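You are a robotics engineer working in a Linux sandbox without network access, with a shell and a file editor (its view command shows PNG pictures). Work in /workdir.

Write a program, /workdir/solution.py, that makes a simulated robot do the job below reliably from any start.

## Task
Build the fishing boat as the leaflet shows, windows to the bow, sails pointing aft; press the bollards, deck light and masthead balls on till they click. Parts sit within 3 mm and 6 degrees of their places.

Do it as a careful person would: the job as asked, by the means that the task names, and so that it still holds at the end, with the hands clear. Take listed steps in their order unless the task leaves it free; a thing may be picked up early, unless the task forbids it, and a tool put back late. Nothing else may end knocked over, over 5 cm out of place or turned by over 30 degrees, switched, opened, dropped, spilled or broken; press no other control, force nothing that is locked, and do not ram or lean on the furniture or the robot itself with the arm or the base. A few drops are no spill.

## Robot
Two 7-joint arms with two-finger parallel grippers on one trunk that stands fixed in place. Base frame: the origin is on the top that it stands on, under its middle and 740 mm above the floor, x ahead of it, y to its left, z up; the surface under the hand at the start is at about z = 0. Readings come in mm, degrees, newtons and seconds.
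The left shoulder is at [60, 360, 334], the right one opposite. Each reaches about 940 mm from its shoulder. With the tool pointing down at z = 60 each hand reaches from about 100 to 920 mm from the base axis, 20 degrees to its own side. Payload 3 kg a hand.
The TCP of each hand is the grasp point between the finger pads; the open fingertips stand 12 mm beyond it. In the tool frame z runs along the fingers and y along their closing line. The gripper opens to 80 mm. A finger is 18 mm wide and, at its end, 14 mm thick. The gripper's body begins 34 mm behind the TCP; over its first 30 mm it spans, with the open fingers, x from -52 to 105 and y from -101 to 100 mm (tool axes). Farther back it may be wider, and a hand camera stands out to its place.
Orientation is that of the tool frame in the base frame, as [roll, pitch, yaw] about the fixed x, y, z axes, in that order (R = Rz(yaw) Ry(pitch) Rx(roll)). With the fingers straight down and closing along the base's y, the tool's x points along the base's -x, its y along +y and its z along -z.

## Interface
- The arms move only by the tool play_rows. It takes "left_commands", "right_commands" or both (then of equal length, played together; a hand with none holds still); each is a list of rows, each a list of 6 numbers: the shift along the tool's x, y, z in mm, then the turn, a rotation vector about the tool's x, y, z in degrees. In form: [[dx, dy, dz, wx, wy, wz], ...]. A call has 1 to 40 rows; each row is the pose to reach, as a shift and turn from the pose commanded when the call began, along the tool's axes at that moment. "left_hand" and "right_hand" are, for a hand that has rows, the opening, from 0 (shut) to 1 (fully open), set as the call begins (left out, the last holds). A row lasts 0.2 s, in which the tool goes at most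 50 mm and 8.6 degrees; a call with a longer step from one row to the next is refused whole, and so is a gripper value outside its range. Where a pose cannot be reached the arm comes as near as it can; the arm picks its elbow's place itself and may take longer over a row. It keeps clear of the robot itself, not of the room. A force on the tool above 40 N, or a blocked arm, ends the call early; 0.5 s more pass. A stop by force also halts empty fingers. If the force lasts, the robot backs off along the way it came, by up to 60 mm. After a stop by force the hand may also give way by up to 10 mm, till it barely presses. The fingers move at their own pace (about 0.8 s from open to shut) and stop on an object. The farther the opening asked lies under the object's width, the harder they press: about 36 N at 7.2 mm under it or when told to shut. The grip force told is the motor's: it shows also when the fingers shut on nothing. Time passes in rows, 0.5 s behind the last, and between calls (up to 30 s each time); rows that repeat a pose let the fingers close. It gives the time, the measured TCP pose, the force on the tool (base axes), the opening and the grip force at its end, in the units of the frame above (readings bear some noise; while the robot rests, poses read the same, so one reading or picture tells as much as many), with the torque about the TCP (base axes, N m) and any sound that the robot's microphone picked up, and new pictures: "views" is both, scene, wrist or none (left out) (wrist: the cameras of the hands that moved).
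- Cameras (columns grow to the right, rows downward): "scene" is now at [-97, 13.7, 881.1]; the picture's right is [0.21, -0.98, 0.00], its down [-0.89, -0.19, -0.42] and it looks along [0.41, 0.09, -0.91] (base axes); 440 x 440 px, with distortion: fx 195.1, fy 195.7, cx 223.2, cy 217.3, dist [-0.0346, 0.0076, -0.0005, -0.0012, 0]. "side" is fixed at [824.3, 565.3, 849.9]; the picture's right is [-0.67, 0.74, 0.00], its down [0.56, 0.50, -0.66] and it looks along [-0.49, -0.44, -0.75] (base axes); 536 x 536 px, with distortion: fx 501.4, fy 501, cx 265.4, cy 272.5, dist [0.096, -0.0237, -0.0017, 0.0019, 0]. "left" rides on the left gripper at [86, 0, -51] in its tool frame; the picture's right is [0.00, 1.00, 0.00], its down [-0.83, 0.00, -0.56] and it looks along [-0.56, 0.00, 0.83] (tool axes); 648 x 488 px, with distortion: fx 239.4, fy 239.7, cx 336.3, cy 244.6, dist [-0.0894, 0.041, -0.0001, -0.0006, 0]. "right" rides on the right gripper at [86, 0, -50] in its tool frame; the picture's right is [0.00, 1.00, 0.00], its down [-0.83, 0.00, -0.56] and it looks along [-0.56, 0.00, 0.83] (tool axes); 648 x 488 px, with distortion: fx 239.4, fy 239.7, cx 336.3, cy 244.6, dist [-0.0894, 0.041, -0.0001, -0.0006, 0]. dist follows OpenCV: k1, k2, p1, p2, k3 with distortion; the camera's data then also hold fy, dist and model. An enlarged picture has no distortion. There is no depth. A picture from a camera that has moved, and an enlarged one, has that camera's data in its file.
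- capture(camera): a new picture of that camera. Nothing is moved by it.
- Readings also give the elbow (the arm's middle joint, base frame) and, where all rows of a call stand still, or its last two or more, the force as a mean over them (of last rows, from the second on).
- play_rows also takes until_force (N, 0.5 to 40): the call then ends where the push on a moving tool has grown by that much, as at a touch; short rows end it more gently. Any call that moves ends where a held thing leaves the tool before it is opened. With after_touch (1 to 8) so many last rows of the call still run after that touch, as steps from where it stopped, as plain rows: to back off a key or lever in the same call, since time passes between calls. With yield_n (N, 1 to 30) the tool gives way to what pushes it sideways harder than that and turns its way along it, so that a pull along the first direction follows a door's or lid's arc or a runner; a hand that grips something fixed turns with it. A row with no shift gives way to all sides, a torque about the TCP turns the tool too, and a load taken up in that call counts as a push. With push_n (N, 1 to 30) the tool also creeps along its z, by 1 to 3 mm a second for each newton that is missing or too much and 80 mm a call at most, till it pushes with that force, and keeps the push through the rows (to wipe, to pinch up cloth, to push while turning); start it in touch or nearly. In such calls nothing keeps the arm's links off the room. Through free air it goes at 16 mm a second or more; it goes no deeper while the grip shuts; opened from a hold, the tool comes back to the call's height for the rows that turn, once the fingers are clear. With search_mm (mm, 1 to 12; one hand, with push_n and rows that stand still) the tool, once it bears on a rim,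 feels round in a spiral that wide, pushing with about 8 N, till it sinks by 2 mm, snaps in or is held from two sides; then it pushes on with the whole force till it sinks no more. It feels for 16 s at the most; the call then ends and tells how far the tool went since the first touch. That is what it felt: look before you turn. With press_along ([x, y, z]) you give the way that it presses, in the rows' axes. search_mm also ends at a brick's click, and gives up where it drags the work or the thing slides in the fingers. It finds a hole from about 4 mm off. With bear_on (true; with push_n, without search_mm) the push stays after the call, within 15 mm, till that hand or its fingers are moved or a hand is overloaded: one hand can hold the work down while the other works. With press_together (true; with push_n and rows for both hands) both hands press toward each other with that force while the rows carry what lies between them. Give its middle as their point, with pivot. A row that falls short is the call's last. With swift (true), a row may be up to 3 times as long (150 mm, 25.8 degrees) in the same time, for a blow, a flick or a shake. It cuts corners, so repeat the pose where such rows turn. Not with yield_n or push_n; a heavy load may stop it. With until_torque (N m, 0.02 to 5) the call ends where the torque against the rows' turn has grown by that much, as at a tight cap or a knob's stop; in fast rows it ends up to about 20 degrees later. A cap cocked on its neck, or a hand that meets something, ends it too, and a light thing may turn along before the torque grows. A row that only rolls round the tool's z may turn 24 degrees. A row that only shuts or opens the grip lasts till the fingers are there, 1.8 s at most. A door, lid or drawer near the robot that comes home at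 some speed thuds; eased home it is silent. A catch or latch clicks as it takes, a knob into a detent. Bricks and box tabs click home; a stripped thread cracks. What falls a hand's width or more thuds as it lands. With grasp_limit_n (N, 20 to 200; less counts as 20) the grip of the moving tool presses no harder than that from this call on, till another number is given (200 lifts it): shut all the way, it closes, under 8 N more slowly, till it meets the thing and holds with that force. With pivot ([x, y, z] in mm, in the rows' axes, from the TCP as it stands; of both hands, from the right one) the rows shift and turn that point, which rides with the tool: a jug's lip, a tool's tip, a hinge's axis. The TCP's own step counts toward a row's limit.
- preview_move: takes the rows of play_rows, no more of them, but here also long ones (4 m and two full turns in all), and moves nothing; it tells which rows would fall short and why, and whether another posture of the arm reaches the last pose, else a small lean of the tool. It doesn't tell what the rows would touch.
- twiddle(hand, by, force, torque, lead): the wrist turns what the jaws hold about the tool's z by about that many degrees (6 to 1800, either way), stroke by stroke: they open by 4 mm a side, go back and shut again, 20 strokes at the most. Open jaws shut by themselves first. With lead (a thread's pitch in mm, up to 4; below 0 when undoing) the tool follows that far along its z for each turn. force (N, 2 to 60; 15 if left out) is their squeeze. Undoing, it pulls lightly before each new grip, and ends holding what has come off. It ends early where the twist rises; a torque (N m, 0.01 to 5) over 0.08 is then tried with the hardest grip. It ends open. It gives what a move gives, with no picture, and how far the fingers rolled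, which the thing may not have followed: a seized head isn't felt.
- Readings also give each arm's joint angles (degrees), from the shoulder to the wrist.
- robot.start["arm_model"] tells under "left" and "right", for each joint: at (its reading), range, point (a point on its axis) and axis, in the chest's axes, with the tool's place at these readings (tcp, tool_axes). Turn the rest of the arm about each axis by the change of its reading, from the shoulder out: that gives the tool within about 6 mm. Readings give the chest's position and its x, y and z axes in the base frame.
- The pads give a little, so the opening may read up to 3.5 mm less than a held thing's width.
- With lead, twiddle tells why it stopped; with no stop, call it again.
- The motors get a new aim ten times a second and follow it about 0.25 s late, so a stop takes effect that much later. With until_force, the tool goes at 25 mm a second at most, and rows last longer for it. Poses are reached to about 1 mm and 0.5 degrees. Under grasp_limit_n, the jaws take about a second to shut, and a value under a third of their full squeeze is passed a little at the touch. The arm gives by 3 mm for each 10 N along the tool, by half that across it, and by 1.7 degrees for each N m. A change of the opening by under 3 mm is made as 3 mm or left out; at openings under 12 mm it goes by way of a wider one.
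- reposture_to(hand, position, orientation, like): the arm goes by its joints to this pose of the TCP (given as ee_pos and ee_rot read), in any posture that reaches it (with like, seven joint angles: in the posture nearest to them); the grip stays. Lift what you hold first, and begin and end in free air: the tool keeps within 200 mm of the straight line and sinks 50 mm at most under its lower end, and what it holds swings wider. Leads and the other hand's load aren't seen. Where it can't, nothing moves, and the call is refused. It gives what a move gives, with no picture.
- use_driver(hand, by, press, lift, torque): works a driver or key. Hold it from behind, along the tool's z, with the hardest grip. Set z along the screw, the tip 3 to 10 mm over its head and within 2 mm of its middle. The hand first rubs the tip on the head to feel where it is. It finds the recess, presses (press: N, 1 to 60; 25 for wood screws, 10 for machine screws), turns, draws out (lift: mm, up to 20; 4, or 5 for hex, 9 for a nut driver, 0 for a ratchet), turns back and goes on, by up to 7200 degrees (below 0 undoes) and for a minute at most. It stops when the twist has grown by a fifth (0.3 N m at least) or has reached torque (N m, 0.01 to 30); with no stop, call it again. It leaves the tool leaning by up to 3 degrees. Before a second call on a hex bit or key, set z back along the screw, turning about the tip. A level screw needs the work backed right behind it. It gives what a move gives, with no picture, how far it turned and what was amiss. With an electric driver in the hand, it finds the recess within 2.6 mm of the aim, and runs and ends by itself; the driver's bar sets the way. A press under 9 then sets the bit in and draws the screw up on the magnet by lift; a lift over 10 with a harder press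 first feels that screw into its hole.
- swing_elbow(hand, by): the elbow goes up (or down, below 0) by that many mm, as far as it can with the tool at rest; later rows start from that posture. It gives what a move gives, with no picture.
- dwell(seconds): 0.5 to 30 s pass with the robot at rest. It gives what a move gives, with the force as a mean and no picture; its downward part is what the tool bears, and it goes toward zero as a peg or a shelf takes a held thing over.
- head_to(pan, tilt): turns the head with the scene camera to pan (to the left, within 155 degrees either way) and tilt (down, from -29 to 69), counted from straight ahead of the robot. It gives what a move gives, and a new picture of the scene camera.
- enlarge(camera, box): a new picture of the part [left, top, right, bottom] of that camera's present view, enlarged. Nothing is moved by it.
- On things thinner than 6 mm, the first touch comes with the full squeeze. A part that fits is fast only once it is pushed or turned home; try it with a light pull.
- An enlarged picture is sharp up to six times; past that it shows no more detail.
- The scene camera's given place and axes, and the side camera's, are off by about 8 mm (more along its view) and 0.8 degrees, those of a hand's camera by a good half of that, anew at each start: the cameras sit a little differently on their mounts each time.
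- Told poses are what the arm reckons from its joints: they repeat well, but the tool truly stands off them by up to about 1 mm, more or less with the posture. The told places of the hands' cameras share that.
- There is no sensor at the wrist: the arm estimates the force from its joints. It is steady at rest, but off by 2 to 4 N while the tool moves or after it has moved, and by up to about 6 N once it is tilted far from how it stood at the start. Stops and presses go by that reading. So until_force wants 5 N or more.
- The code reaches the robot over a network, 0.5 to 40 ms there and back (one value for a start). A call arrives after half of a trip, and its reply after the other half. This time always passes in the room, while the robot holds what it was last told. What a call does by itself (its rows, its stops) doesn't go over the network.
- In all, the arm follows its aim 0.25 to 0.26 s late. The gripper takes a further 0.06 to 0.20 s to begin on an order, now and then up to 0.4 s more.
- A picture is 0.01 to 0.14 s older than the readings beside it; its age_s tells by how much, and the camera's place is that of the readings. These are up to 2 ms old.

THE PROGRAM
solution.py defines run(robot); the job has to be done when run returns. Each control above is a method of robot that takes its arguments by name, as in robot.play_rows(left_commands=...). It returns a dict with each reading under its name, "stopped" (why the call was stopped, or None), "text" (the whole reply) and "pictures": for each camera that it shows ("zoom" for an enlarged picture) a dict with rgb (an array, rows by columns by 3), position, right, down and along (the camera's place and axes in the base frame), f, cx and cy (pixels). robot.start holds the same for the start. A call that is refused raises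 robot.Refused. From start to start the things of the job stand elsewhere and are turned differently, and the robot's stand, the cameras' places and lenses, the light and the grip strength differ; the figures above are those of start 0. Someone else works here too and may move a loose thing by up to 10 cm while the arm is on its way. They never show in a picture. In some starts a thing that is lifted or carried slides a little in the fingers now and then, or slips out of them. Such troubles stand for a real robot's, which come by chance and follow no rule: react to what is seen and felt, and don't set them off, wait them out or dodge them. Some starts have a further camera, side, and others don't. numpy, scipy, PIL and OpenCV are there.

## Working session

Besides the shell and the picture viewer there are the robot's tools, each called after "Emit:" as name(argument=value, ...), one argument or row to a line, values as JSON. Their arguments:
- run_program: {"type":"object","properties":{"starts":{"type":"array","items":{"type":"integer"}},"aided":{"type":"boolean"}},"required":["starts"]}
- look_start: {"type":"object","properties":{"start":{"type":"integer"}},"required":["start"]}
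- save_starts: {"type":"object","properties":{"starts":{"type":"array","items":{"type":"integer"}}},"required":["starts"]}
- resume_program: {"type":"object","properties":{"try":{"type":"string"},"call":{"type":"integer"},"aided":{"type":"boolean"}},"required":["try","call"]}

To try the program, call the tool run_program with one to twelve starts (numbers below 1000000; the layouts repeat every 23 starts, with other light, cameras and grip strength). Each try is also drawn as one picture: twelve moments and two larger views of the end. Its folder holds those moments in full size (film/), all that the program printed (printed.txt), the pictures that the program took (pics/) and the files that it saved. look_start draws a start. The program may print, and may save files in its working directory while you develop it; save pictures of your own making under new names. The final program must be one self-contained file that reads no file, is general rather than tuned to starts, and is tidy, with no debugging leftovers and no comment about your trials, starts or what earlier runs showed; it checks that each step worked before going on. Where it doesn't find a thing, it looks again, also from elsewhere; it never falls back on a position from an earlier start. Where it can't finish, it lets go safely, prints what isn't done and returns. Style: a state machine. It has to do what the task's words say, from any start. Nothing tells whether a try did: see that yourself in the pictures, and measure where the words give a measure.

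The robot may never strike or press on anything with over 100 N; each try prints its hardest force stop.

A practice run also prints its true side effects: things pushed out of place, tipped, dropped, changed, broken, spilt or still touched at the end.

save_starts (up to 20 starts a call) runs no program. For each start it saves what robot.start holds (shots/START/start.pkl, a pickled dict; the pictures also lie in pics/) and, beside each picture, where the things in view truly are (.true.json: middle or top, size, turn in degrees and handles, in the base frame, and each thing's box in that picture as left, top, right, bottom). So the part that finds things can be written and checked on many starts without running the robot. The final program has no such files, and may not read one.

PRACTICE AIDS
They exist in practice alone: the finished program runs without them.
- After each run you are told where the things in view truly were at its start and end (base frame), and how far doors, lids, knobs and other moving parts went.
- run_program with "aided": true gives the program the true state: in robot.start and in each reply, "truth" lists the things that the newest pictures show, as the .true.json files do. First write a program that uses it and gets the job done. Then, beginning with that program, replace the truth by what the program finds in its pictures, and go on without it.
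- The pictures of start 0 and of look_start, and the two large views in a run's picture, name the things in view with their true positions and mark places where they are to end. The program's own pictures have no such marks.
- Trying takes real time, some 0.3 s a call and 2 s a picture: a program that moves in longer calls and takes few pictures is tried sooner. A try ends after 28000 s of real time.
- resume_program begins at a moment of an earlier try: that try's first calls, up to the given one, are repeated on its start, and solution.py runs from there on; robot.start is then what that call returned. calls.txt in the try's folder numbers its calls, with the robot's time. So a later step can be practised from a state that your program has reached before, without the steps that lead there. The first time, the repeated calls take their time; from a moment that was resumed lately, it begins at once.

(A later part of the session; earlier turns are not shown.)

View /workdir/runs/039_start1003/film.png

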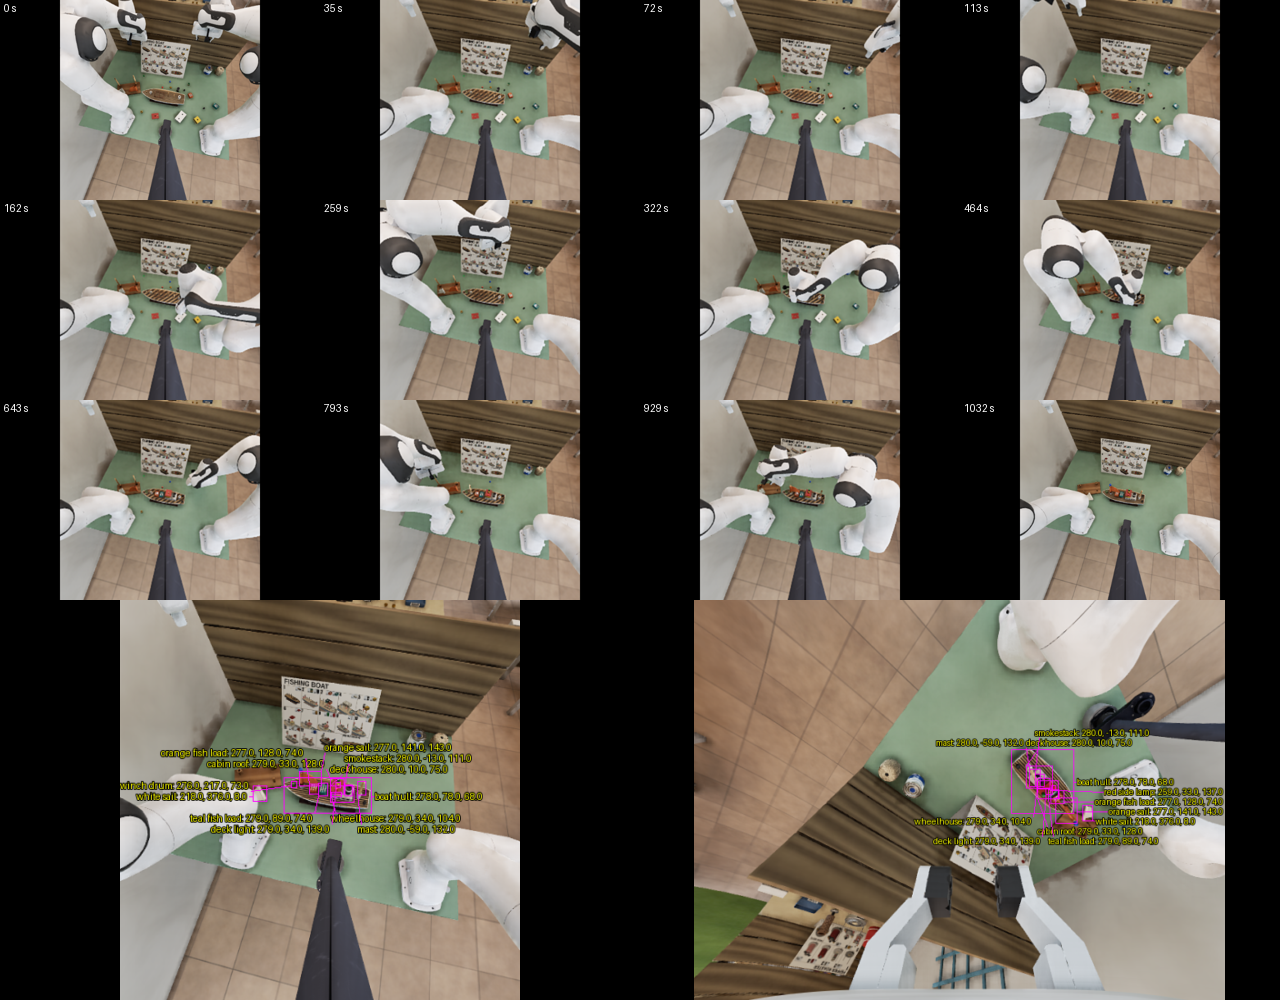

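```bash
cd /workdir && cat src/h_hand.py
```

```text
# ---------------------------------------------------------------- moving and looking

NARROWEST_VIEW = 36.0       # the radius that an enlarged picture covers at least
STANDSTILL = [[0.0] * 6]
PRESS_STEP = 1.4            # adds about 3 N against something hard


class Trouble(Exception):
    """Something did not go as planned."""


class Blocked(Trouble):
    """A move could not be planned, was refused, or did not arrive."""


class Slipped(Trouble):
    """The held part has left the fingers, or twisted between them."""


class Hand:
    """One arm with its gripper and camera. Every reply of the robot keeps the world's postures up to date."""

    def __init__(self, robot, world, arm):
        self.robot, self.world, self.arm, self.name = robot, world, arm, arm.name
        self.correction = np.eye(4)     # from the camera's pose as told to its true one
        self.green = TABLE_GREEN        # the table's colour in its latest pictures
        self.load = None                # the part held
        self.grip = None                # the tool's pose in that part's axes
        self.first_grip = None          # the same, before the part could sag or slide
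        self.held_width = 0.0           # the opening just after it was gripped
        self.clicked = False            # whether a click was heard since
        self.way_out = -np.inf          # while the fingers are among things: the height to go straight back to
        self.lean = 0.0                 # how far from upright that way is
        self.astray = False             # the robot has picked another posture than the one that the route asked for
        self.idle_force = np.zeros(3)   # what the force reads with nothing touched
        self.note(robot.start)
        self.mount = inverse(self.pose) @ View(robot.start["pictures"][self.name]).told
        self.lens = robot.start["pictures"][self.name]

    def note(self, reply):
        self.force = np.array(reply[f"{self.name}_ft_force"], float)
        self.clicked |= any(word in str(reply.get("heard")) for word in ("snap", "click"))
        turn = Rotation.from_euler("xyz", reply[f"{self.name}_ee_rot"], degrees=True)
        self.stand(frame(reply[f"{self.name}_ee_pos"], rotation=turn.as_matrix()))
        self.world.postures[self.arm] = np.array(reply[f"{self.name}_joint angles"], float)
        self.world.openings[self.arm] = float(reply[f"{self.name}_grip_width"])
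        if self.load and self.opening < self.held_width - 3.5:
            raise Slipped(f"a part slipped in the {self.name} hand")
        return reply

    def stand(self, pose):
        self.pose = pose
        if self.load:
            self.load.put(pose @ inverse(self.grip))

    @property
    def opening(self):
        return self.world.openings[self.arm]

    def call(self, control, **arguments):
        try:
            return getattr(self.robot, control)(**arguments)
        except self.robot.Refused as refusal:
            raise Blocked(str(refusal)) from refusal

    def spheres(self):
        """The arm with what it holds."""
        points = carry(inverse(self.grip), self.load.shape.surface(16)) if self.load else []
        held = np.array([(TOOL, point, 1, 0, 5, 0) for point in points], SPHERE)
        return np.concatenate([self.arm.opened(self.opening), held])

    def stands_at(self, posture):
        return np.abs(posture - self.world.postures[self.arm]).max() < 5 and gap(self.pose, self.arm.tool(posture)) < 2

    def travel(self, posture):
        """Goes to a posture along a route that keeps clear of the world, and by another where that one fails."""
        if self.stands_at(posture):
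            return
        for _ in range(6):
            router = Router(self.world, self.arm, posture, self.spheres(), [self.load])
            route, self.astray = router.find(), False
            if route is None:
                break
            if all(self.swing(goal, router) for goal in route):
                return
        raise Blocked(f"no free way for the {self.name} arm")

    def swing(self, goal, router):
        """Goes straight in the joints, by stages; tells whether the robot took them all and the way stayed clear."""
        start = self.world.postures[self.arm]
        line = np.linspace(start, goal, 2 + int(np.abs(goal - start)[:6].max() / 12.5))[1:]
        while len(line):
            stages = list(dict.fromkeys(min(stage, len(line) - 1) for stage in (3, 1, 5)))
            if self.astray and not router.clear(self.world.postures[self.arm], line[stages[0]]):
                return False
            taken = next((stage for stage in stages if self.reposture(line[stage])), None)
            if taken is None and not self.creep(line[0]):
                self.world.refused[self.arm].append(line[0])
                return False
            line = line[(taken or 0) + 1:]
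        return True

    def creep(self, q):
        """Follows the tool's path to a posture near by in rows, which may come closer to the robot's own body."""
        start = self.world.postures[self.arm]
        count = 1 + int(np.abs(q - start) @ np.maximum(LEVERS / 30, 0.125))
        rows = [six_of(inverse(self.arm.tool(start)) @ self.arm.tool(stop)).tolist()
                for stop in np.linspace(start, q, min(count, 40) + 1)[1:]]
        self.play(rows, until_force=15)
        return gap(self.pose, self.arm.tool(q)) < 4

    def reposture(self, q):
        """Goes to a posture near by; tells whether the robot took it."""
        pose, before = self.arm.tool(q), self.world.postures[self.arm]
        orientation = Rotation.from_matrix(pose[:3, :3]).as_euler("xyz", degrees=True)
        try:
            reply = self.robot.reposture_to(hand=self.name, position=pose[:3, 3].tolist(),
                                            orientation=orientation.tolist(), like=q.tolist())
        except self.robot.Refused:
            return False
        self.world.trails[self.arm] = [*self.world.trails[self.arm][-5:], before]
        self.note(reply)
        self.astray = np.abs(q - self.world.postures[self.arm]).max() > 4
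        if gap(self.pose, pose) > 8:
            self.world.refused[self.arm].append(q)
            raise Blocked(f"the {self.name} arm stopped on its way: {reply['stopped']}")
        return True

    def rows(self, goal, step):
        way = inverse(self.pose) @ goal
        whole = np.r_[way[:3, 3], spin_of(way)]
        count = math.ceil(max(np.linalg.norm(whole[:3]) / step, np.linalg.norm(whole[3:]) / 6, 1))
        return np.linspace(0, whole, min(count, 40) + 1)[1:].tolist()

    def play(self, rows, opening=None, **options):
        options[f"{self.name}_commands"] = rows
        if opening is not None:
            options[f"{self.name}_hand"] = float(np.clip(opening / 80, 0, 1))
        return self.note(self.call("play_rows", **options))

    def glide(self, goal, step=20.0, opening=None, **options):
        """Goes in a straight line, `step` mm a row; tells whether it arrived."""
        stopped = self.play(self.rows(goal, step), opening, **options)["stopped"]
        return gap(self.pose, goal) < (2 if stopped else 5)

    def grope(self, goal, step, force):
        """Glides till it arrives or gets no farther, since a light force also shows now and then in free air."""
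        for _ in range(4):
            start = self.pose
            if self.glide(goal, step, until_force=force) or gap(start, self.pose) < 2:
                break

    def dive(self, lean=0.0):
        """Notes from where it is going down among things."""
        self.way_out, self.lean = self.pose[2, 3], lean

    def grasp(self, part, pose, hold):
        """Shuts the fingers on a part that lies at that pose; tells whether they hold something of its width."""
        astray = six_of(inverse(pose @ hold["stance"]) @ self.pose)
        self.play(STANDSTILL, 0)
        if not -4.5 < self.opening - hold["width"] < 3:
            return False
        self.grip = self.first_grip = hold["grip"] @ nudge(astray * [1, 0, 1, 0, 1, 0])
        self.load, self.held_width, self.clicked = part, self.opening, False
        self.stand(self.pose)
        return True

    def still_holds(self):
        """Lets the fingers shut after a slip; tells whether the part has only twisted between them."""
        self.held_width = 0.0
        self.play(STANDSTILL, 0)
        self.held_width = self.opening
        return self.opening > 1.2

    def release(self, opening):
        self.load = None
        self.play(STANDSTILL, opening)

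    def let_go(self, opening, pose, parent=None):
        """Leaves the held part at that pose, and goes straight up to the height that it came from."""
        self.load.put(pose, parent)
        self.release(opening)
        self.withdraw()

    def withdraw(self, **options):
        """Goes straight up out from among things; tells whether it got there."""
        rise = self.way_out - self.pose[2, 3]
        free = rise < 1 or self.glide(raised(self.pose, rise, self.lean), 12, **options)
        self.way_out = -np.inf
        return free

    def tare(self):
        """Notes what the force reads after a free move downwards."""
        self.idle_force = self.force

    def jog(self, shift):
        """Moves the aim by a shift in the base frame; tells whether the robot stopped, and gave way, instead."""
        return self.play([[*(shift @ self.pose[:3, :3]), 0.0, 0.0, 0.0]])["stopped"]

    def press(self, force, travel):
        """Pushes down by small steps till it hears a click, reaches that force or has sunk that far; then eases off.

        It gives way to the sideways force that comes from the arm's bending.
        """
        start = aim = self.pose[2, 3]
        for _ in range(26):
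            push = self.force - self.idle_force
            if self.clicked or push[2] > force or start - self.pose[2, 3] > travel:
                break
            if self.jog([*(0.15 * push[:2]), -PRESS_STEP]):
                return
            aim -= PRESS_STEP
        self.jog(0.8 * max(self.pose[2, 3] - aim, 0) * UP)

    def look(self, points=None, margin=0.0):
        """A picture: the camera's whole view, or the part of it that shows base-frame points with a margin."""
        if points is None:
            picture = self.call("capture", camera=self.name)["pictures"][self.name]
        else:
            whole, points = View(self.lens), np.atleast_2d(points)
            whole.pose = self.pose @ self.mount @ self.correction
            ways = circle(1, 0, count=4) @ whole.pose[:3, :3].T
            pixels = whole.project(np.r_[(points[:, None] + margin * ways).reshape(-1, 3),
                                         points.mean(0) + NARROWEST_VIEW * ways])
            size = whole.size * np.clip(np.max(np.ptp(pixels, axis=0) / whole.size), 1 / 6, 1)
            corner = np.clip((pixels.min(0) + pixels.max(0) - size) / 2, 0, whole.size - size)
            box = np.r_[corner, corner + size].round().astype(int).tolist()
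            picture = self.call("enlarge", camera=self.name, box=box)["pictures"]["zoom"]
        view = View(picture, self.correction)
        view.tool = view.told @ inverse(self.mount)
        view.robot = [self.world.beads(self.arm, False), self.world.beads(self.world.other(self.arm)),
                      (PALM, view.tool), *((FINGER, view.tool @ pose) for pose in finger_poses(self.opening))]
        self.stand(view.tool)
        return view.balance(self.green)
```

```bash
cd /workdir && cat src/f_world.py; cat dev/p5.py; cat dev/m1.py
```

```text
# ---------------------------------------------------------------- what stands in the arms' way

TRAVEL_ROOM = 20.0                                      # kept free round a travelling arm
BODY_FOOT = 28.0                                        # the robot keeps its berth from itself above this height
LEVERS = np.array([11, 11, 8, 9, 4, 4, 1.8])            # about how many mm a degree of each joint moves the hand


@dataclass(eq=False)
class Thing:
    """Something in the scene. `local` is its pose on its parent, or None while its place is unknown."""

    kind: Kind
    local: np.ndarray = None
    parent: "Thing" = None
    evidence: float = 0.0       # how many edge points bore out its pose

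    @property
    def shape(self):
        return self.kind.shape

    @property
    def pose(self):
        if self.parent is None or self.local is None:
            return self.local
        return None if self.parent.pose is None else self.parent.pose @ self.local

    def put(self, pose, parent=None):
        self.local, self.parent = pose if parent is None else inverse(parent.pose) @ pose, parent


def fixture(solids, pose=np.eye(4)):
    return Thing(Kind(Shape(plain=solids, grain=5)), pose)


def separation(a, a_radii, b, b_radii):
    """The least gaps (n) between two sets of spheres whose centres are (n, i, 3) and (n or 1, j, 3)."""
    squares = np.sum(a ** 2, -1)[:, :, None] + np.sum(b ** 2, -1)[:, None] - 2 * a @ b.transpose(0, 2, 1)
    return (np.sqrt(np.maximum(squares, 0)) - a_radii[:, None] - b_radii).min((1, 2))


class World:
    """The robot, the room and the things on the table, as far as they are known."""

    def __init__(self, start):
        self.arms = [Arm(name, start) for name in ("right", "left")]
        self.postures, self.openings = {}, {}
        self.trails = {arm: [] for arm in self.arms}     # postures that each arm has lately passed through
        self.refused = {arm: [] for arm in self.arms}    # postures that have proved to be of no use
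        head = np.asarray(start["pictures"]["scene"]["position"], float)
        post = np.linspace(circle(22, 100, count=12), circle(40, head[2], head[0], head[1], count=12), 4)
        base = [lathe([(74, 0), (70, 70), (58, 140)]), block(165, 194, 0, 20, -72), block(150, 150, 0, 85, -55)]
        self.fixtures = [*(fixture(base, frame(arm.shoulder * [1, 1, 0])) for arm in self.arms),
                         fixture([lathe([(53, 0), (53, 36), (36, 86)]), block(168, 58, 85, 103, -11), post[:3]])]
        # What the robot takes for its own body, as upright rods with round ends: x, y, radius, bottom, top.
        rods = np.array([(0, 0, 72.5, 0, 120), (-50, 0, 74, 78, 78), (0, 0, 66, 138, 138), (0, 0, 55, 138, 205)])
        self.body = [(0, 0, 8, 0, 600), *(rod + [*arm.shoulder[:2], 0, 0, 0] for arm in self.arms for rod in rods)]
        self.head = fixture([post[2:], block(160, 160, head[2] - 80, head[2] + 80, head[0], head[1])])
        self.hull, self.rack, self.leaflet = Thing(HULL), Thing(RACK), Thing(LEAFLET)
        self.parts = {step: Thing(step.kind, frame(step.racked), self.rack) if step.racked else Thing(step.kind)
                      for step in STEPS}
        self.clutter = []
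        self.table = np.array([[-100.0, -600.0], [750.0, 600.0]])    # its near right and far left corners
        self.unknown = 230.0                                         # things not yet seen may stand this high

    @property
    def complete(self):
        """Whether the place of every part is known."""
        return all(part.pose is not None for part in self.parts.values())

    def things(self, skip=()):
        every = [self.head, *self.fixtures, *self.clutter, self.hull, self.rack, self.leaflet, *self.parts.values()]
        return [thing for thing in every if thing not in skip and thing.pose is not None]

    def riders(self, thing):
        """The thing and all that it carries."""
        return [thing, *(rider for part in self.parts.values() if part.parent is thing for rider in self.riders(part))]

    def laden(self, thing):
        """A thing together with the low parts that have been fitted to it: those things, and their joint shape."""
        steps = tuple(step for step, part in self.parts.items() if part.parent is thing and not step.racked)
        return [thing, *(self.parts[step] for step in steps)], boat_shape(steps) if steps else thing.shape

    def seat(self, step):
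        """Where a step's part is to sit: on the hull, or on the part that carries it."""
        if step.on is None or self.parts[step.on].parent is not self.hull:
            return self.hull.pose @ frame(step.seat)
        return self.parts[step.on].pose @ frame(np.subtract(step.seat, step.on.seat))

    def floors(self):
        """The things on which a part may come to lie, with the heights of their tops."""
        boxes = [(part, step.seat[2] + step.kind.grippable[1]) for step, part in self.parts.items()
                 if part.parent is self.hull and len(step.kind.widths) == 2]
        return [(self.hull, DECK), (self.rack, RACK_TOP), *boxes]

    def other(self, arm):
        return self.arms[1 - self.arms.index(arm)]

    def on_table(self, points, inset=0.0):
        return np.all((points[..., :2] > self.table[0] + inset) & (points[..., :2] < self.table[1] - inset), -1)

    def screens(self, skip=()):
        """The things as (shape, pose)."""
        return [(thing.shape, thing.pose) for thing in self.things([self.head, *skip])]

    @contextlib.contextmanager
    def supposing(self, places):
        """For a while, has the parts stand elsewhere: places is {part: (pose, parent)}."""
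        before = {part: (part.local, part.parent) for part in places}
        for part, place in places.items():
            part.put(*place)
        try:
            yield
        finally:
            for part in places:
                part.local, part.parent = before[part]

    def beads(self, arm, with_hand=True):
        """An arm as it stands, as a screen."""
        spheres = arm.spheres[(arm.spheres["jaw"] == 0) & (with_hand | (arm.spheres["link"] < TOOL - 1))]
        return Beads(arm.centres(self.postures[arm], spheres)[0], spheres["radius"]), np.eye(4)

    def clearance(self, points, reach, skip=()):
        """The distance from each point to the nearest thing, up to the reach."""
        found = np.array(np.broadcast_to(reach, len(points)), float)
        around = (points - found[:, None]).T.copy(), (points + found[:, None]).T.copy()
        lowest, highest = around[0].min(1, initial=np.inf), around[1].max(1, initial=-np.inf)
        for thing in self.things(skip):
            pose, shape = thing.pose, thing.shape
            middle, half = carry(pose, shape.middle), np.abs(pose[:3, :3]) @ (shape.high - shape.middle)
            if np.all((lowest < middle + half) & (highest > middle - half)):
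                near = np.all((around[0] < (middle + half)[:, None]) & (around[1] > (middle - half)[:, None]), 0)
                found[near] = np.minimum(found[near], shape.distance(carry(inverse(pose), points[near])))
        return found

    def room(self, centres, spheres, skip=(), enough=TRAVEL_ROOM):
        """The least gap that each set of spheres has to spare, up to `enough`; below 0 it is too near to something."""
        need = spheres["radius"] + spheres["room"]
        x, y, z = np.moveaxis(centres, -1, 0)
        reach = np.tile(need + enough, len(centres))
        free = self.clearance(centres.reshape(-1, 3), reach, skip).reshape(z.shape)
        room = np.min([free, z - self.unknown, self.table[1, 0] - x, self.table[1, 1] - y], 0) - need
        for rod_x, rod_y, radius, bottom, top in self.body:
            apart = np.sqrt((x - rod_x) ** 2 + (y - rod_y) ** 2 + (z - np.clip(z, bottom, top)) ** 2) - radius
            room = np.minimum(room, np.maximum(apart - spheres["berth"], BODY_FOOT - z) - spheres["radius"])
        return room.min(1, initial=enough)

    def arm_room(self, arm, q, spheres, skip=(), idle=None):
        """The room that the spheres have in each posture, the other arm as it stands or in the posture `idle`."""
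        link, radii, shy = spheres["link"], spheres["radius"], spheres["radius"] + spheres["berth"]
        centres = arm.centres(q, spheres)
        other = self.other(arm)
        beside = other.centres(self.postures[other] if idle is None else idle, other.bulk)
        big = (radii > 6) | (spheres["room"] == 0)
        room = np.minimum(self.room(centres[:, link > 1], spheres[link > 1], skip),
                          separation(centres[:, big], shy[big], beside, other.bulk["radius"] + 6))
        upper, fore, hand = link < 3, link == 4, big & (link == TOOL)
        wrist = big & (link > 3) & ((link > 4) | (spheres["at"][:, 2] > -100))
        folds = np.min([(self.table[1, 1] - centres[:, link < 2, 1] - (radii + spheres["room"])[link < 2]).min(1),
                        separation(centres[:, wrist], shy[wrist], centres[:, upper], radii[upper] + 4),
                        separation(centres[:, hand], radii[hand], centres[:, fore], radii[fore] - 4)], 0)
        return np.where(folds < 0, np.minimum(folds, room), room)

    def forget_refusals(self):
        self.refused = {arm: [] for arm in self.arms}

    def untried(self, arm, q, apart):
        """Which postures lie that many degrees from all that have proved to be of no use."""
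        return np.all(np.abs(q[:, None] - np.reshape(self.refused[arm], (-1, 7))).max(2) > apart, 1)


class Router:
    """Finds an arm's way to a posture, straight in the joints from stop to stop.

    It grows a tree of postures from either end till the two meet, and makes do with less room as it goes on.
    """

    STRIDE = 22.0       # mm between the postures that are checked

    def __init__(self, world, arm, goal, spheres, skip=()):
        self.world, self.arm, self.spheres, self.skip = world, arm, spheres, skip
        self.ends = np.array([world.postures[arm], goal])
        self.tools = np.array([arm.tool(q) for q in self.ends])
        self.end_room = world.arm_room(arm, self.ends, spheres, skip)
        self.trees = [[[q]] for q in self.ends]     # for each end, the ways that lead away from it
        self.patience = 1.0                         # falls to 0, where the arm barely gets through
        self.random = np.random.default_rng(0)

    def passable(self, q):
        """Which postures have the room that the arm should have gained since it left either end."""
        away = np.linalg.norm(self.arm.links(q)[1][:, TOOL, None] - self.tools[:, :3, 3], axis=2)
        slope, most = 0.01 + 0.14 * self.patience, 3 + (TRAVEL_ROOM - 4.5) * self.patience
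        needed = np.minimum((self.end_room - 1.5 + slope * away).min(1), most)
        return ((self.world.arm_room(self.arm, q, self.spheres, self.skip) >= needed) & (self.arm.slack(q) > 0)
                & (self.world.untried(self.arm, q, 8) | (away[:, 0] < 20)))

    def clear(self, a, b):
        line = np.linspace(a, b, 3 + int(np.abs(a - b) @ LEVERS / self.STRIDE))
        return self.passable(line[2::5]).all() and self.passable(line).all()

    def lifted(self, end):
        """Postures with the hand straight above where it is at that end."""
        found = [self.ends[end]]
        for height in np.arange(30, 250, 30):
            found.append(self.arm.follow(found[-1], shifted(self.tools[end], height * UP)[None])[0])
        return [q for q in found[2::2] if self.arm.slack(q) > 2]

    def grow(self, end, aims, strides=12):
        """Extends a tree from its nearest postures towards the aims, each as far as the way is free."""
        tree = self.trees[end]
        tips = np.array([way[-1] for way in tree])
        nearest = (np.abs(aims[:, None] - tips) @ LEVERS).argmin(1)
        lengths = np.maximum(np.abs(aims - tips[nearest]) @ LEVERS / self.STRIDE, 1)
        ways, reached = np.arange(len(aims)), tips[nearest]
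        for stride in range(1, strides + 1):
            ways = ways[lengths[ways] > stride - 1]
            if len(ways):
                q = aims[ways] + (tips[nearest] - aims)[ways] * np.maximum(1 - stride / lengths[ways, None], 0)
                free = self.passable(q)
                ways = ways[free]
                reached[ways] = q[free]
        tree += [[*tree[k], q] for k, q in zip(nearest, reached) if np.any(q != tips[k])]

    def aims(self, end, count):
        """Random postures: near a tree, near the other tree, and with the hand high in front."""
        own, other = (np.array([tree[k][-1] for k in self.random.integers(len(tree), size=count)])
                      for tree in (self.trees[end], self.trees[1 - end]))
        aims = np.where(self.random.random(own.shape) < self.random.random((count, 1)), other, own)
        aims[::3, :4] = 0, -10, 0, 90
        aims += self.random.normal(0, 30, aims.shape) * (self.random.random(aims.shape) < 0.5)
        return np.clip(aims, self.arm.low + 4, self.arm.high - 4)

    def shortened(self, stops):
        route, at = [], 0
        while at < len(stops) - 1:
            at = next((k for k in range(len(stops) - 1, at + 1, -1) if self.clear(stops[at], stops[k])), at + 1)
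            route.append(stops[at])
        return route

    def find(self):
        """The stops after the present posture, or None."""
        failed = set()
        for attempt in range(45):
            self.patience = min(max(1.3 - attempt / 12, 0), 1)
            for end in (0, 1) if attempt else ():
                trail = self.world.trails[self.arm] * (1 - end)
                first = np.reshape(self.lifted(end) + trail, (-1, 7))
                self.grow(end, *((first, 40) if attempt == 1 else (self.aims(end, 30),)))
            a, b = (np.array([way[-1] for way in tree]) for tree in self.trees)
            apart = np.abs(a[:, None] - b) @ LEVERS
            for i, j in failed:
                apart[i, j] = np.inf
            for _ in range(min(apart.size - len(failed), 10)):
                i, j = np.unravel_index(apart.argmin(), apart.shape)
                if self.clear(a[i], b[j]):
                    return self.shortened(self.trees[0][i] + self.trees[1][j][::-1])
                failed.add((i, j))
                apart[i, j] = np.inf
                apart[i] *= 1.3
                apart[:, j] *= 1.3
        return None
# p5.py RUN names : every tumbled rest of a part at a free spot: can it be brought to its seat?
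import sys,os; B=sys.argv[1:]; exec(open('/workdir/dev/p2.py').read().split("VERB=0")[0])
for name in B[1:]:
    s=next(s for s in STEPS if s.name==name)
    for way,(rest,_) in zip(s.kind.ways,s.kind.rests):
        if way==STANDS or (os.environ.get("WAY") and str(way)!=os.environ["WAY"]): continue
        b=load(B[0]); W=b.world; b.cramped={}
        for e in STEPS[:STEPS.index(s)]: W.parts[e].put(W.hull.pose@frame(e.seat),W.hull); b.todo.remove(e)
        p=W.parts[s]; spot=b.planner.free_spots(p,b.scout.cells).rests[0][:3,3]*[1,1,0]
        p.put(frame(spot,37)@rest); out=[]; t0=time.time()
        for _ in range(4):
            T=b.planner.fitting(s) or b.planner.staging(b.todo,s,b.scout.cells)
            out.append('NONE' if not T else '%.0f'%T.cost+(' ->lean %.0f/%.0f'%(lean_of(T.targets.poses[T.place.index]),lean_of(T.targets.rests[T.place.index])) if T.targets.aside else ' fit'))
            if not T or not T.targets.aside: break
            p.put(T.targets.rests[T.place.index])
        _print(name,way,out,'%.0fs'%(time.time()-t0),flush=True)
exec(open('/workdir/dev/p2.py').read().split("def routes")[0])
ims=[]
for n in A:
    b=load(n); W=b.world; S=1.1
    im=np.full((520,620,3),255,np.uint8)
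    px=lambda P:np.c_[(60-P[:,1])*S,(430-P[:,0])*S].astype(np.int32)
    for t in W.things([W.head]):
        for s in t.shape.solids:
            P=carry(t.pose,s.reshape(-1,3))
            cv2.polylines(im,[cv2.convexHull(px(P))],True,(0,0,0) if t not in W.parts.values() else (200,0,0),1)
    for x,y,r,_,_ in W.body[:2]: cv2.circle(im,tuple(px(np.array([[x,y]]))[0].tolist()),int((r+35)*S),(0,0,255),1)
    for s,p in W.parts.items():
        if p.parent is None: cv2.putText(im,s.name.split()[-1][:5],tuple(px(p.pose[None,:3,3])[0].tolist()),0,0.4,(0,120,0),1)
    cv2.putText(im,n,(5,15),0,0.6,(0,0,0),1)
    ims.append(im)
cv2.imwrite('v/a.png',np.hstack(ims))
```

```bash
cd /workdir && cat dev/tail.py | cut -c1-260
```

```text
# ======== development harness
import pickle, time, traceback, json, sys
np.set_printoptions(precision=1,suppress=True,linewidth=220)
OPT=dict(stop=None)
_print=print
LOG=None
def print(*a,**k):
    if LOG is None: _print(*a,**k)
    else: _print(*a,file=LOG); LOG.flush()
NOTES=[]
class Rec:
    def __init__(s,robot):
        s._r=robot; s.Refused=robot.Refused; s.start=robot.start; s.n=0; s.t=robot.start['time']; s.truth=robot.start.get('truth')
        s.f=open('calls.pkl','wb') if not hasattr(type(robot),'offline') else None
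        s._dump('start',{},robot.start)
    def _dump(s,name,k,r):
        if s.f is None: return
        if isinstance(r,dict):
            r=dict(r); r['pictures']={c:{a:b for a,b in p.items() if a!='rgb'} for c,p in r.get('pictures',{}).items()}
        pickle.dump((s.n,name,k,r),s.f); s.f.flush()
    def __getattr__(s,name):
        fn=getattr(s._r,name)
        def call(**k):
            s.n+=1
            try: r=fn(**k)
            except s.Refused as e:
                s._dump(name,k,str(e)); print(f'   [{s.n}] REFUSED',name,e); raise
            s._dump(name,k,r); s.t=r.get('time',s.t)
            if r.get('truth'): s.truth=r['truth']
            if name=='play_rows':
                h='left' if 'left_commands' in k else 'right'
                o={a:b for a,b in k.items() if not a.endswith('commands')}; rows=k[h+'_commands']
                extra=[l for l in r['text'].split('\n') if not l.startswith(('left_','right_','time','chest','head pan','left joints','right joints','stops so far'))]
                print(f'   [{s.n}] {h[0]} rows{len(rows)}',np.array(rows[-1]),' '.join(f'{a}={np.round(b,2)}' for a,b in o.items()),'->',r[h+'_ee_pos'],'F',r[h+'_ft_force'],'w',r[h+'_grip_width'],r[h+'_grip_force'],' '.join(extra)[:330])
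            elif r.get('stopped'): print(f'   [{s.n}] STOPPED',name,r['stopped'])
            return r
        return call
REC=None
def say(*a): print(f'[{REC.n}]',*a)
def pp(P): return 'None' if P is None else '(%.2f %.2f %.2f | yaw %.1f lean %.1f)'%(*P[:3,3],yaw_of(P),lean_of(P))
def kname(k):
    return next((s.name for s in STEPS if s.kind is k),None) or {id(HULL):'hull',id(RACK):'rack',id(LEAFLET):'leaflet'}.get(id(k),'?')
def spy(owner,name,show):
    fn=owner[name] if isinstance(owner,dict) else getattr(owner,name)
    def w(*a,**k):
        t0=time.process_time(); r=fn(*a,**k); m=show(r,*a,**k)
        if m: say(f'  {name}:',m,'%.1fs'%(time.process_time()-t0))
        return r
    if isinstance(owner,dict): owner[name]=w
    else: setattr(owner,name,w)
G=globals()
def sg(r): return f'{kname(r.kind)} {pp(r.pose)} cover {r.cover:.2f} share {r.share:.2f}'
spy(G,'examine',lambda r,*a,**k:sg(r) if r.cover>0 else None)
spy(G,'ringed',lambda r,*a:f'{r:.2f}')
spy(G,'settle',lambda r,*a,**k:sg(r) if r.kind in(HULL,RACK,LEAFLET) else None)
spy(G,'calibrate',lambda r,h,*a:f'{h.name} {pp(r)} corr {np.round(h.correction[:3,3],2).tolist()} {np.round(spin_of(h.correction),2).tolist()} mount {np.round(h.mount[:3,3],2).tolist()}')
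spy(Router,'find',lambda r,s:f'{s.arm.name} '+('NONE' if r is None else f'{len(r)} legs p{s.patience:.1f} to {np.round(s.ends[1])} tcp {np.round(s.tools[1][:3,3])}'))
def find_route(*a): return Router(*a).find()
spy(Scout,'track',lambda r,s,v,t:None if r is None else f'{kname(t.kind)} {r} {pp(t.pose)}')
spy(Scout,'identify',lambda r,s,h,p,rad:f'{p} r{rad:.0f} '+('' if r else 'STRANGER'))
spy(Scout,'next_target',lambda r,s,*a:f'{r} missing {[k.name for k,p in s.world.parts.items() if p.pose is None]}')
def tr(r):
    if r is None: return 'NONE'
    g=r.hold['grip']; return f'{"ASIDE "+kname(r.part.kind)+" " if r.targets.aside else ""}{r.pick.arm.name} cost {r.cost:.1f} (pick {r.pick.cost:.1f} place {r.place.cost:.1f}) w{r.hold["width"]:.0f}/{r.hold["opening"]:.0f} grip {g[:3,3]}{(six_of(inverse(g)@r.
spy(Planner,'transfer',lambda r,*a,**k:tr(r))
_tri=Scout.triangulate
def _t(views,part,pose):
    r=_tri(views,part,pose); say('  triangulate:',len(views),pp(r),'' if r is None else np.round((inverse(views[-1].tool)@r)[:3,3],2).tolist()); return r
Scout.triangulate=staticmethod(_t)
spy(Hand,'creep',lambda r,h,q:f'{r} q {np.round(h.world.postures[h.arm])} for {np.round(q)}')
spy(Scout,'find_again',lambda r,s,h,p:pp(p.pose))
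_mg=Scout.measure_grip
FITS=[]; _fit=fit
def fit(*a,**k):
    r=_fit(*a,**k); FITS.append(r[1]); del FITS[:-2]; return r
def _m(s,h,**k):
    g=h.grip; t0=time.process_time(); r=_mg(s,h,**k); P=h.load.pose; Q=h.pose@inverse(g); pads=(h.pose@PAD_MIDDLE)[:3,3]; y=h.pose[:3,1]; x=unit(np.cross(y,UP)); A=np.c_[x,y,np.cross(x,y)]
    d=P@inverse(Q); G['MG']=six=np.r_[(carry(d,pads)-pads)@A,spin_of(d)@A]
    say('  measure_grip:',np.round(six,1).tolist(),'share',' '.join('%.2f'%f for f in FITS[-2:]),'part',pp(P),'%.1fs'%(time.process_time()-t0)); return r
Scout.measure_grip=_m
spy(Scout,'measure_seat',lambda r,s,*a:f'{pp(r)} hull {pp(s.world.hull.pose)}')
spy(Scout,'measure_fitted',lambda r,s,h,st,*a:f'{len(h)} cover {r.cover:.2f} share {r.share:.2f} off {np.round(s.world.parts[st].local[:3,3]-st.seat,2).tolist()} {np.round(spin_of(s.world.parts[st].local),1).tolist()}')
def snapshot(b):
    W=b.world; names={id(p):s.name for s,p in W.parts.items()}; names.update({id(W.hull):'hull',id(W.rack):'rack',id(W.leaflet):'leaflet'})
    L=lambda P:None if P is None else np.asarray(P).tolist()
    return dict(things={names[id(t)]:(L(t.local),names.get(id(t.parent))) for t in [W.hull,W.rack,W.leaflet,*W.parts.values()]},table=L(W.table),clutter=[L(c.shape.solids[0]) for c in W.clutter],
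        hands={h.name:dict(correction=L(h.correction),mount=L(h.mount),green=L(h.green),q=L(W.postures[h.arm]),grip=L(h.grip),load=names.get(id(h.load))) for h in b.hands.values()},strangers=[(L(p),float(r)) for p,r in b.scout.strangers],head=L(b.scout.head_co
        done=[s.name for s in STEPS if s not in getattr(b,'todo',STEPS)],call=REC.n)
def restore(W,d):
    by={s.name:p for s,p in W.parts.items()}; by.update(hull=W.hull,rack=W.rack,leaflet=W.leaflet)
    for n,(P,par) in d['things'].items(): by[n].local=None if P is None else np.array(P); by[n].parent=by.get(par)
    W.table=np.array(d['table']); W.clutter=[fixture([np.array(c)]) for c in d['clutter']]; W.unknown=0.0
    return by
EV=None
def state_of(b):
    W=b.world; d=snapshot(b); d.pop('bare'); d['open']={a.name:W.openings[a] for a in W.arms}; d['hand']=b.hand and b.hand.name; d['step']=b.step.name if b.todo else None
    d['tumbled']=[kname(k) for k in b.scout.tumbled]
    if b.transfer: d['planned']=b.transfer.hold['grip'].copy(); d['part']=next(s.name for s,p in W.parts.items() if p is b.transfer.part)
    return d
_look=Hand.look
def look(h,*a,**k):
    v=_look(h,*a,**k); v.call=REC.n
    if EV: pickle.dump(dict(what='look',by=h.name,state=G.get('STATE'),green=v.green,caller=[f.name for f in traceback.extract_stack(limit=6)],**state_of(B)),EV); EV.flush()
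    return v
Hand.look=look
def watch_states():
    for st in State:
        if st is State.DONE: continue
        def make(name,fn):
            def w(b):
                step=b.step.name if getattr(b,'todo',None) else ''
                say('==',name,step,'t=%.0f'%REC.t,'m%.0f'%(__import__('resource').getrusage(0).ru_maxrss/1e3)); G['STATE']=name
                if name=='plan' and REC.f:
                    open('snaps.jsonl','a').write(json.dumps(snapshot(b))+'\n')
                    if not getattr(b,'shown',0):
                        b.shown=1
                        for s,p in b.world.parts.items(): print('     ',s.name,pp(p.pose))
                        print('      table',b.world.table.ravel(),'clutter',[(c.shape.low,c.shape.high) for c in b.world.clutter])
                if OPT['stop'] and OPT['stop'](name,step): return State.DONE
                try: return fn(b)
                except Trouble as e: say('BLOCKED',e); NOTES.append(f'[{REC.n}] {name}: {e}'[:110]); raise
                except Exception: say('EXC',traceback.format_exc()); NOTES.append(f'[{REC.n}] {name}: EXC '+traceback.format_exc()[-150:]); raise
            return w
        setattr(Builder,st.name.lower(),make(st.name.lower(),getattr(Builder,st.name.lower())))
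watch_states()
DROPS={}
def load_name(h): return next((s.name for s,p in h.world.parts.items() if p is h.load),None)
def force_drop(h):
    DROPS.pop(load_name(h)); say('FORCED DROP',load_name(h),pp(h.load.pose))
    REC.play_rows(**{h.name+'_commands':STANDSTILL*3,h.name+'_hand':min(1,(h.opening+7)/80)})
    h.play(STANDSTILL,0)
_wd=Hand.withdraw
def wd(h,**o):
    d=DROPS.get(load_name(h))
    if d and d[0]=='lift' and G.get('STATE')=='take':
        h.glide(raised(h.pose,min(d[1],h.way_out-h.pose[2,3]),h.lean),12,**o); force_drop(h)
    return _wd(h,**o)
Hand.withdraw=wd
_rp=Hand.reposture
def rp(h,q):
    r=_rp(h,q); d=DROPS.get(load_name(h))
    if r and d and d[0]=='carry' and G.get('STATE')=='carry':
        d[1]-=1
        if d[1]<=0: force_drop(h)
    return r
Hand.reposture=rp
def run(robot):
    global REC,LOG,EV
    REC=Rec(robot); t0=time.time()
    if REC.f: LOG=open('log.txt','w'); EV=open('events.pkl','wb')
    b=G['B']=Builder(REC)
    if OPT.get('drops'):
        rng=np.random.default_rng(int(abs(robot.start['pictures']['scene']['rgb'].sum()))%100000+OPT.get('seed',0))
        for group in OPT['drops']:
            DROPS[str(rng.choice(group))]=['lift',rng.uniform(35,75)] if rng.random()<OPT.get('lift',0.5) else ['carry',int(rng.integers(1,3))]
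        say('DROPS',DROPS)
    try:
        if OPT.get('resume'):
            d=OPT['resume']; by=restore(b.world,d); REC.n=d['call']
            for h in b.hands.values():
                e=d['hands'][h.name]; h.correction,h.mount,h.green=(np.array(e[k]) for k in('correction','mount','green'))
                if e['load']: h.load,h.grip=by[e['load']],np.array(e['grip'])
            b.scout.strangers=[(np.array(p),r) for p,r in d['strangers']]; b.scout.head_correction=np.array(d['head']); b.uncalibrated=[]; b.scout.bare=np.unpackbits(np.frombuffer(bytes.fromhex(d['bare']),np.uint8))[:len(b.scout.bare)]>0; b.overview=b.scout.he
            b.todo=[s for s in STEPS if s.name not in d['done']]
            b.run(State.SURVEY)
        else: b.run()
    except Exception:
        if hasattr(type(robot),'offline'): raise
        print(traceback.format_exc()); NOTES.append('CRASH '+traceback.format_exc()[-300:])
    say('END sim %.0f real %.0f cpu %.0f'%(REC.t,time.time()-t0,time.process_time()))
    _print('left',len(b.todo),'real %.0f'%(time.time()-t0),'|',len(NOTES),'; '.join(NOTES[-4:]))
```

```bash
cd /workdir && cat dev/p2.py | cut -c1-250; sed -n 1,75p src/e_arm.py; for r in 182 164 165; do python3 - <<E
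import json
L=[json.loads(l) for l in open('runs/038_start$r/snaps.jsonl')]
print($r,[(d['call'],len(d['done'])) for d in L][-14:])
E
done
```

```text
import sys; A=sys.argv[1:]; sys.argv=['x']; exec(open('/workdir/dev/replay.py').read().split("if __name__")[0])
import io
LOG=io.StringIO()
class R: n=0; t=0; f=None
REC=R
def load(n):
    d=json.loads(open(rundir(n)+'/snaps.jsonl').readline())
    b=Builder(Fake(n)); restore(b.world,d); W=b.world
    if int(n.split('_')[0])<13: W.table[:,1]=W.table[:,1]
    for h in b.hands.values(): W.postures[h.arm]=np.array(d['hands'][h.name]['q']); W.openings[h.arm]=80
    b.scout.bare[:]=True
    return b
def routes(b,T):
    W=b.world; part=T.part
    h=b.hands[T.pick.arm]; o=W.other(h.arm)
    r0=find_route(W,o,T.idle,b.hands[o].spheres()); W.postures[o]=T.idle
    W.openings[h.arm]=T.hold['opening']
    r1=find_route(W,h.arm,T.pick.posture,h.spheres())
    W.postures[h.arm]=T.pick.posture; h.load=part; h.grip=T.hold['grip']; part.parent=None; h.stand(shifted(T.pick.pose,APPROACH*UP)); W.openings[h.arm]=T.hold['width']
    r2=find_route(W,h.arm,T.place.posture,h.spheres(),[part]); h.load=None
    W.postures[h.arm]=T.place.posture
    return ' '.join('NOROUTE' if x is None else str(len(x)) for x in (r0,r1,r2))
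def offline(n,only=None):
    b=load(n); W=b.world; tries=0; t00=time.time()
    if only: b.cramped={}
    else:
        for _ in range(2):
            st=b.survey(); _print(n,'cramped',[s.name for s in STEPS if W.parts[s] in b.cramped],'%.0fs'%(time.time()-t00),flush=True)
            if st is State.PLAN: break
            rs=[b.planner.rim_grip(a,b.planner.idles(a)[0]) for a in W.arms]; _print(n,'SLIDE',pp(W.hull.pose),pp(b.berth),[r and round(r.cost,1) for r in rs]); W.hull.put(b.berth)
    while b.todo:
        t0=time.time(); T=None
        if not only or only in b.step.name:
            T=b.next_transfer()
            dt=time.time()-t0; t0=time.time()
            msg=routes(b,T)+' %.1fs'%(time.time()-t0) if T else ''
            if VERB or not T or T.targets.aside or 'NOR' in msg or T.cost>19 or dt>25: _print(n,b.step.name[:14].ljust(14),tr(T) if VERB else tr(T).split(' q ')[0],'%.1fs'%dt,msg,flush=True)
        if T and T.targets.aside and tries<6: T.part.put(T.targets.poses[T.place.index]); b.cramped.pop(T.part,None); tries+=1; continue
        s=b.step
        if T is None and (not only or only in s.name) and s not in b.put_off: b.put_off.add(s); continue
        tries=0; W.parts[s].put(W.hull.pose@frame(s.seat),W.hull); b.todo.remove(s); b.put_off=set()
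    _print(n,'total %.0fs'%(time.time()-t00),flush=True)
VERB=0
if __name__=='__main__':
    only=None
    for a in A:
        if a=='v': VERB=1
        elif a[0].isalpha(): only=a
        else: offline(a,only)
# ---------------------------------------------------------------- the arms' kinematics

UPPER_ARM = np.array([82.5, 0.0, 316.0])
FOREARM = np.array([-82.5, 0.0, 384.0])
WRIST_TO_TOOL = np.array([-88.0, 0.0, 207.0])
FINGERS_DOWN = np.diag([-1.0, 1.0, -1.0])
CAMERA_MOUNT = frame([86, 0, -51], rotation=spin([0, -34, 0]) @ spin([0, 0, 90]))
TOOL = 6
FINGERTIP = 12.0

# A sphere that rides on a link. It has to keep `room` from things, and the robot keeps it a `berth` from itself.
# `jaw` tells which way the gripper's opening moves it.
SPHERE = np.dtype([("link", int), ("at", float, 3), ("radius", float), ("room", float), ("berth", float),
                   ("jaw", float)])
# The right arm as rods of spheres: link, the rod's two ends in that link's axes, radius, room, berth.
ARM_RODS = [
    (0, (0, 0, -190), (0, 0, -120), 60, 0, 34), (0, (0, -10, -80), (0, -78, 0), 58, 0, 34),
    (1, (0, 78, 0), (0, 10, 80), 58, 0, 34), (1, (0, 0, 120), (0, 0, 190), 58, 8, 34),
    (2, (0, 0, 215), (35, 20, 270), 58, 10, 36), (2, (82, 20, 316), (82, 62, 316), 56, 10, 36),
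    (3, (0, -20, 0), (0, -62, 0), 56, 10, 36), (3, (-40, -25, 45), (-82, 0, 100), 58, 10, 36),
    (4, (0, 0, -250), (0, 10, -210), 58, 10, 36), (4, (0, 50, -185), (0, 55, -175), 45, 10, 36),
    (4, (0, 76, -150), (0, 94, -45), 34, 10, 36), (4, (0, 45, 0), (0, 82, 0), 50, 10, 36),
    (5, (0, 0, 0), (-45, 0, 0), 50, 8, 36), (5, (-88, 0, -42), (-88, 0, 25), 47, 8, 36),
    (6, (0, 0, -145), (0, 0, -130), 46, 6, 34),
    *((6, (12 * x, 45 * y, -127), (9 * x, 66 * y, -123), 24, 4, 34) for x in (1, -1) for y in (1, -1)),
    (6, (0, -80, -98), (0, 80, -98), 23, 3, 35), (6, (0, -81, -76), (0, 81, -76), 23, 3, 35),
    (6, (0, -82, -55), (0, 82, -55), 21, 2, 35), (6, (-10, -93, -42), (-10, 93, -42), 8, 2, 35),
    (6, (10, -93, -42), (10, 93, -42), 8, 2, 35), (6, (-42, -10, -50), (-42, 10, -50), 12, 1, 33),
    (6, (-40, 0, -60), (-40, 0, -72), 18, 1, 33), (6, (35, 0, -97), (72, 0, -70), 10, 4, 26),
    (6, (87, -4, -55), (87, 4, -55), 21, 4, 24),
]
# One finger's spheres: x, y from the pad's face, z, radius.
FINGER_SPHERES = ([(x, y, z, 3) for x in (-6, 0, 6) for y in (3, 11) for z in (-3, 3, 9)]
                  + [(x, y, z, 6.5) for x in (-4, 4) for y, z in ((12, -9), (16, -16), (19, -23), (19, -30))])
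SPHERES = np.array(
    [(link, centre, radius, room, berth, 0) for link, a, b, radius, room, berth in ARM_RODS
     for centre in np.linspace(a, b, 1 + math.ceil(math.dist(a, b) / (0.9 * radius)))]
    + [(TOOL, (x, jaw * y, z), radius, 1, 35, jaw) for jaw in (1, -1) for x, y, z, radius in FINGER_SPHERES], SPHERE)
HAND = SPHERES[SPHERES["link"] == TOOL]


def hand_centres(poses, openings):
    """Where the hand's spheres are (n, spheres, 3) at the tool poses."""
    at = np.tile(HAND["at"], (len(poses), 1, 1))
    at[..., 1] += np.multiply.outer(openings, HAND["jaw"]) / 2
    return at @ poses[:, :3, :3].transpose(0, 2, 1) + poses[:, None, :3, 3]


def finger_shape():
    """One finger as its camera sees it, the pad's face at y = 0."""
    side = [(8.8, -5.1), (8.8, 8.7), (7.9, 10.8), (5.8, 11.7)]
    outline = side + [(-x, z) for x, z in side[::-1]]
    stem = np.array([rectangle(18, 7.3, -5.1, 0, 11.9), rectangle(21, 13.7, -22.4, 0, 18.9),
                     rectangle(21, 13.7, -35, 0, 18.9)])
    return Shape([plate(outline, 0, 9.5)], plain=[plate(outline, 9.5, 14.3), stem], step=0.5)


FINGER = finger_shape()
PALM = Shape(plain=[block(40, 202, -120, -34)])


def finger_poses(opening):
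    return [frame(yaw=yaw) @ frame([0, opening / 2, 0]) for yaw in (0, 180)]


def rotations(axis, degrees):
    """Rotation matrices about the y (1) or z (2) axis for an array of angles."""
    radians = np.radians(degrees)
    out = np.zeros(radians.shape + (3, 3))
    a, b = (axis + 1) % 3, (axis + 2) % 3
    out[..., axis, axis] = 1
    out[..., a, a] = out[..., b, b] = np.cos(radians)
    out[..., b, a], out[..., a, b] = np.sin(radians), -np.sin(radians)
    return out

182 [(385, 9), (418, 10), (446, 11), (470, 12), (504, 13), (528, 14), (553, 15), (585, 16), (623, 16), (623, 16), (659, 17), (659, 17), (659, 17), (659, 17)]
164 [(543, 13), (543, 13), (568, 14), (568, 14), (589, 14), (589, 14), (619, 15), (638, 15), (663, 16), (663, 16), (699, 17), (699, 17), (699, 17), (699, 17)]
165 [(422, 10), (440, 10), (465, 10), (490, 11), (490, 11), (522, 12), (522, 12), (894, 12), (894, 12), (926, 13), (926, 13), (926, 13), (926, 13), (926, 13)]
```

```bash
cd /workdir && cat > dev/m2.py <<'E'
# m2.py RUN:call ... : plan view of the world at a snapshot, round the loose parts
exec(open('/workdir/dev/p2.py').read().split("def routes")[0])
def snap(spec):
    n,c=spec.split(':'); d=[d for d in map(json.loads,open(rundir(n)+'/snaps.jsonl')) if d['call']<=int(c)][-1]
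    b=Builder(Fake(n)); W=b.world; b.by=restore(W,d); b.cramped={}
    for h in b.hands.values(): W.postures[h.arm]=np.array(d['hands'][h.name]['q']); W.openings[h.arm]=80
    b.scout.bare=np.unpackbits(np.frombuffer(bytes.fromhex(d['bare']),np.uint8))[:len(b.scout.bare)]>0
    b.todo=[s for s in STEPS if s.name not in d['done']]; b.snap=d
    return b
def plan_view(b,label,extra=(),S=0.5):
    W=b.world; im=np.full((int(800*S),int(1000*S),3),255,np.uint8)
    px=lambda P:np.c_[(680-P[:,1])*S,(740-P[:,0])*S].astype(np.int32)
    for shape,pose,col in [(t.shape,t.pose,(0,0,0) if t not in W.parts.values() else (200,0,0) if t.parent else (0,0,255)) for t in W.things([W.head])]+list(extra):
        for s in shape.solids: cv2.polylines(im,[cv2.convexHull(px(carry(pose,s.reshape(-1,3))))],True,col,1)
    cv2.rectangle(im,*map(tuple,px(W.table).tolist()),(0,150,0),1); cv2.putText(im,label,(5,15),0,0.5,(0,0,0),1)
    return im
if __name__=='__main__':
    cv2.imwrite('v/a.png',np.hstack([plan_view(snap(a),a) for a in A]))
E
python3 dev/m2.py 38_182:659 38_164:699 38_165:926
```

```text
(no output)
```

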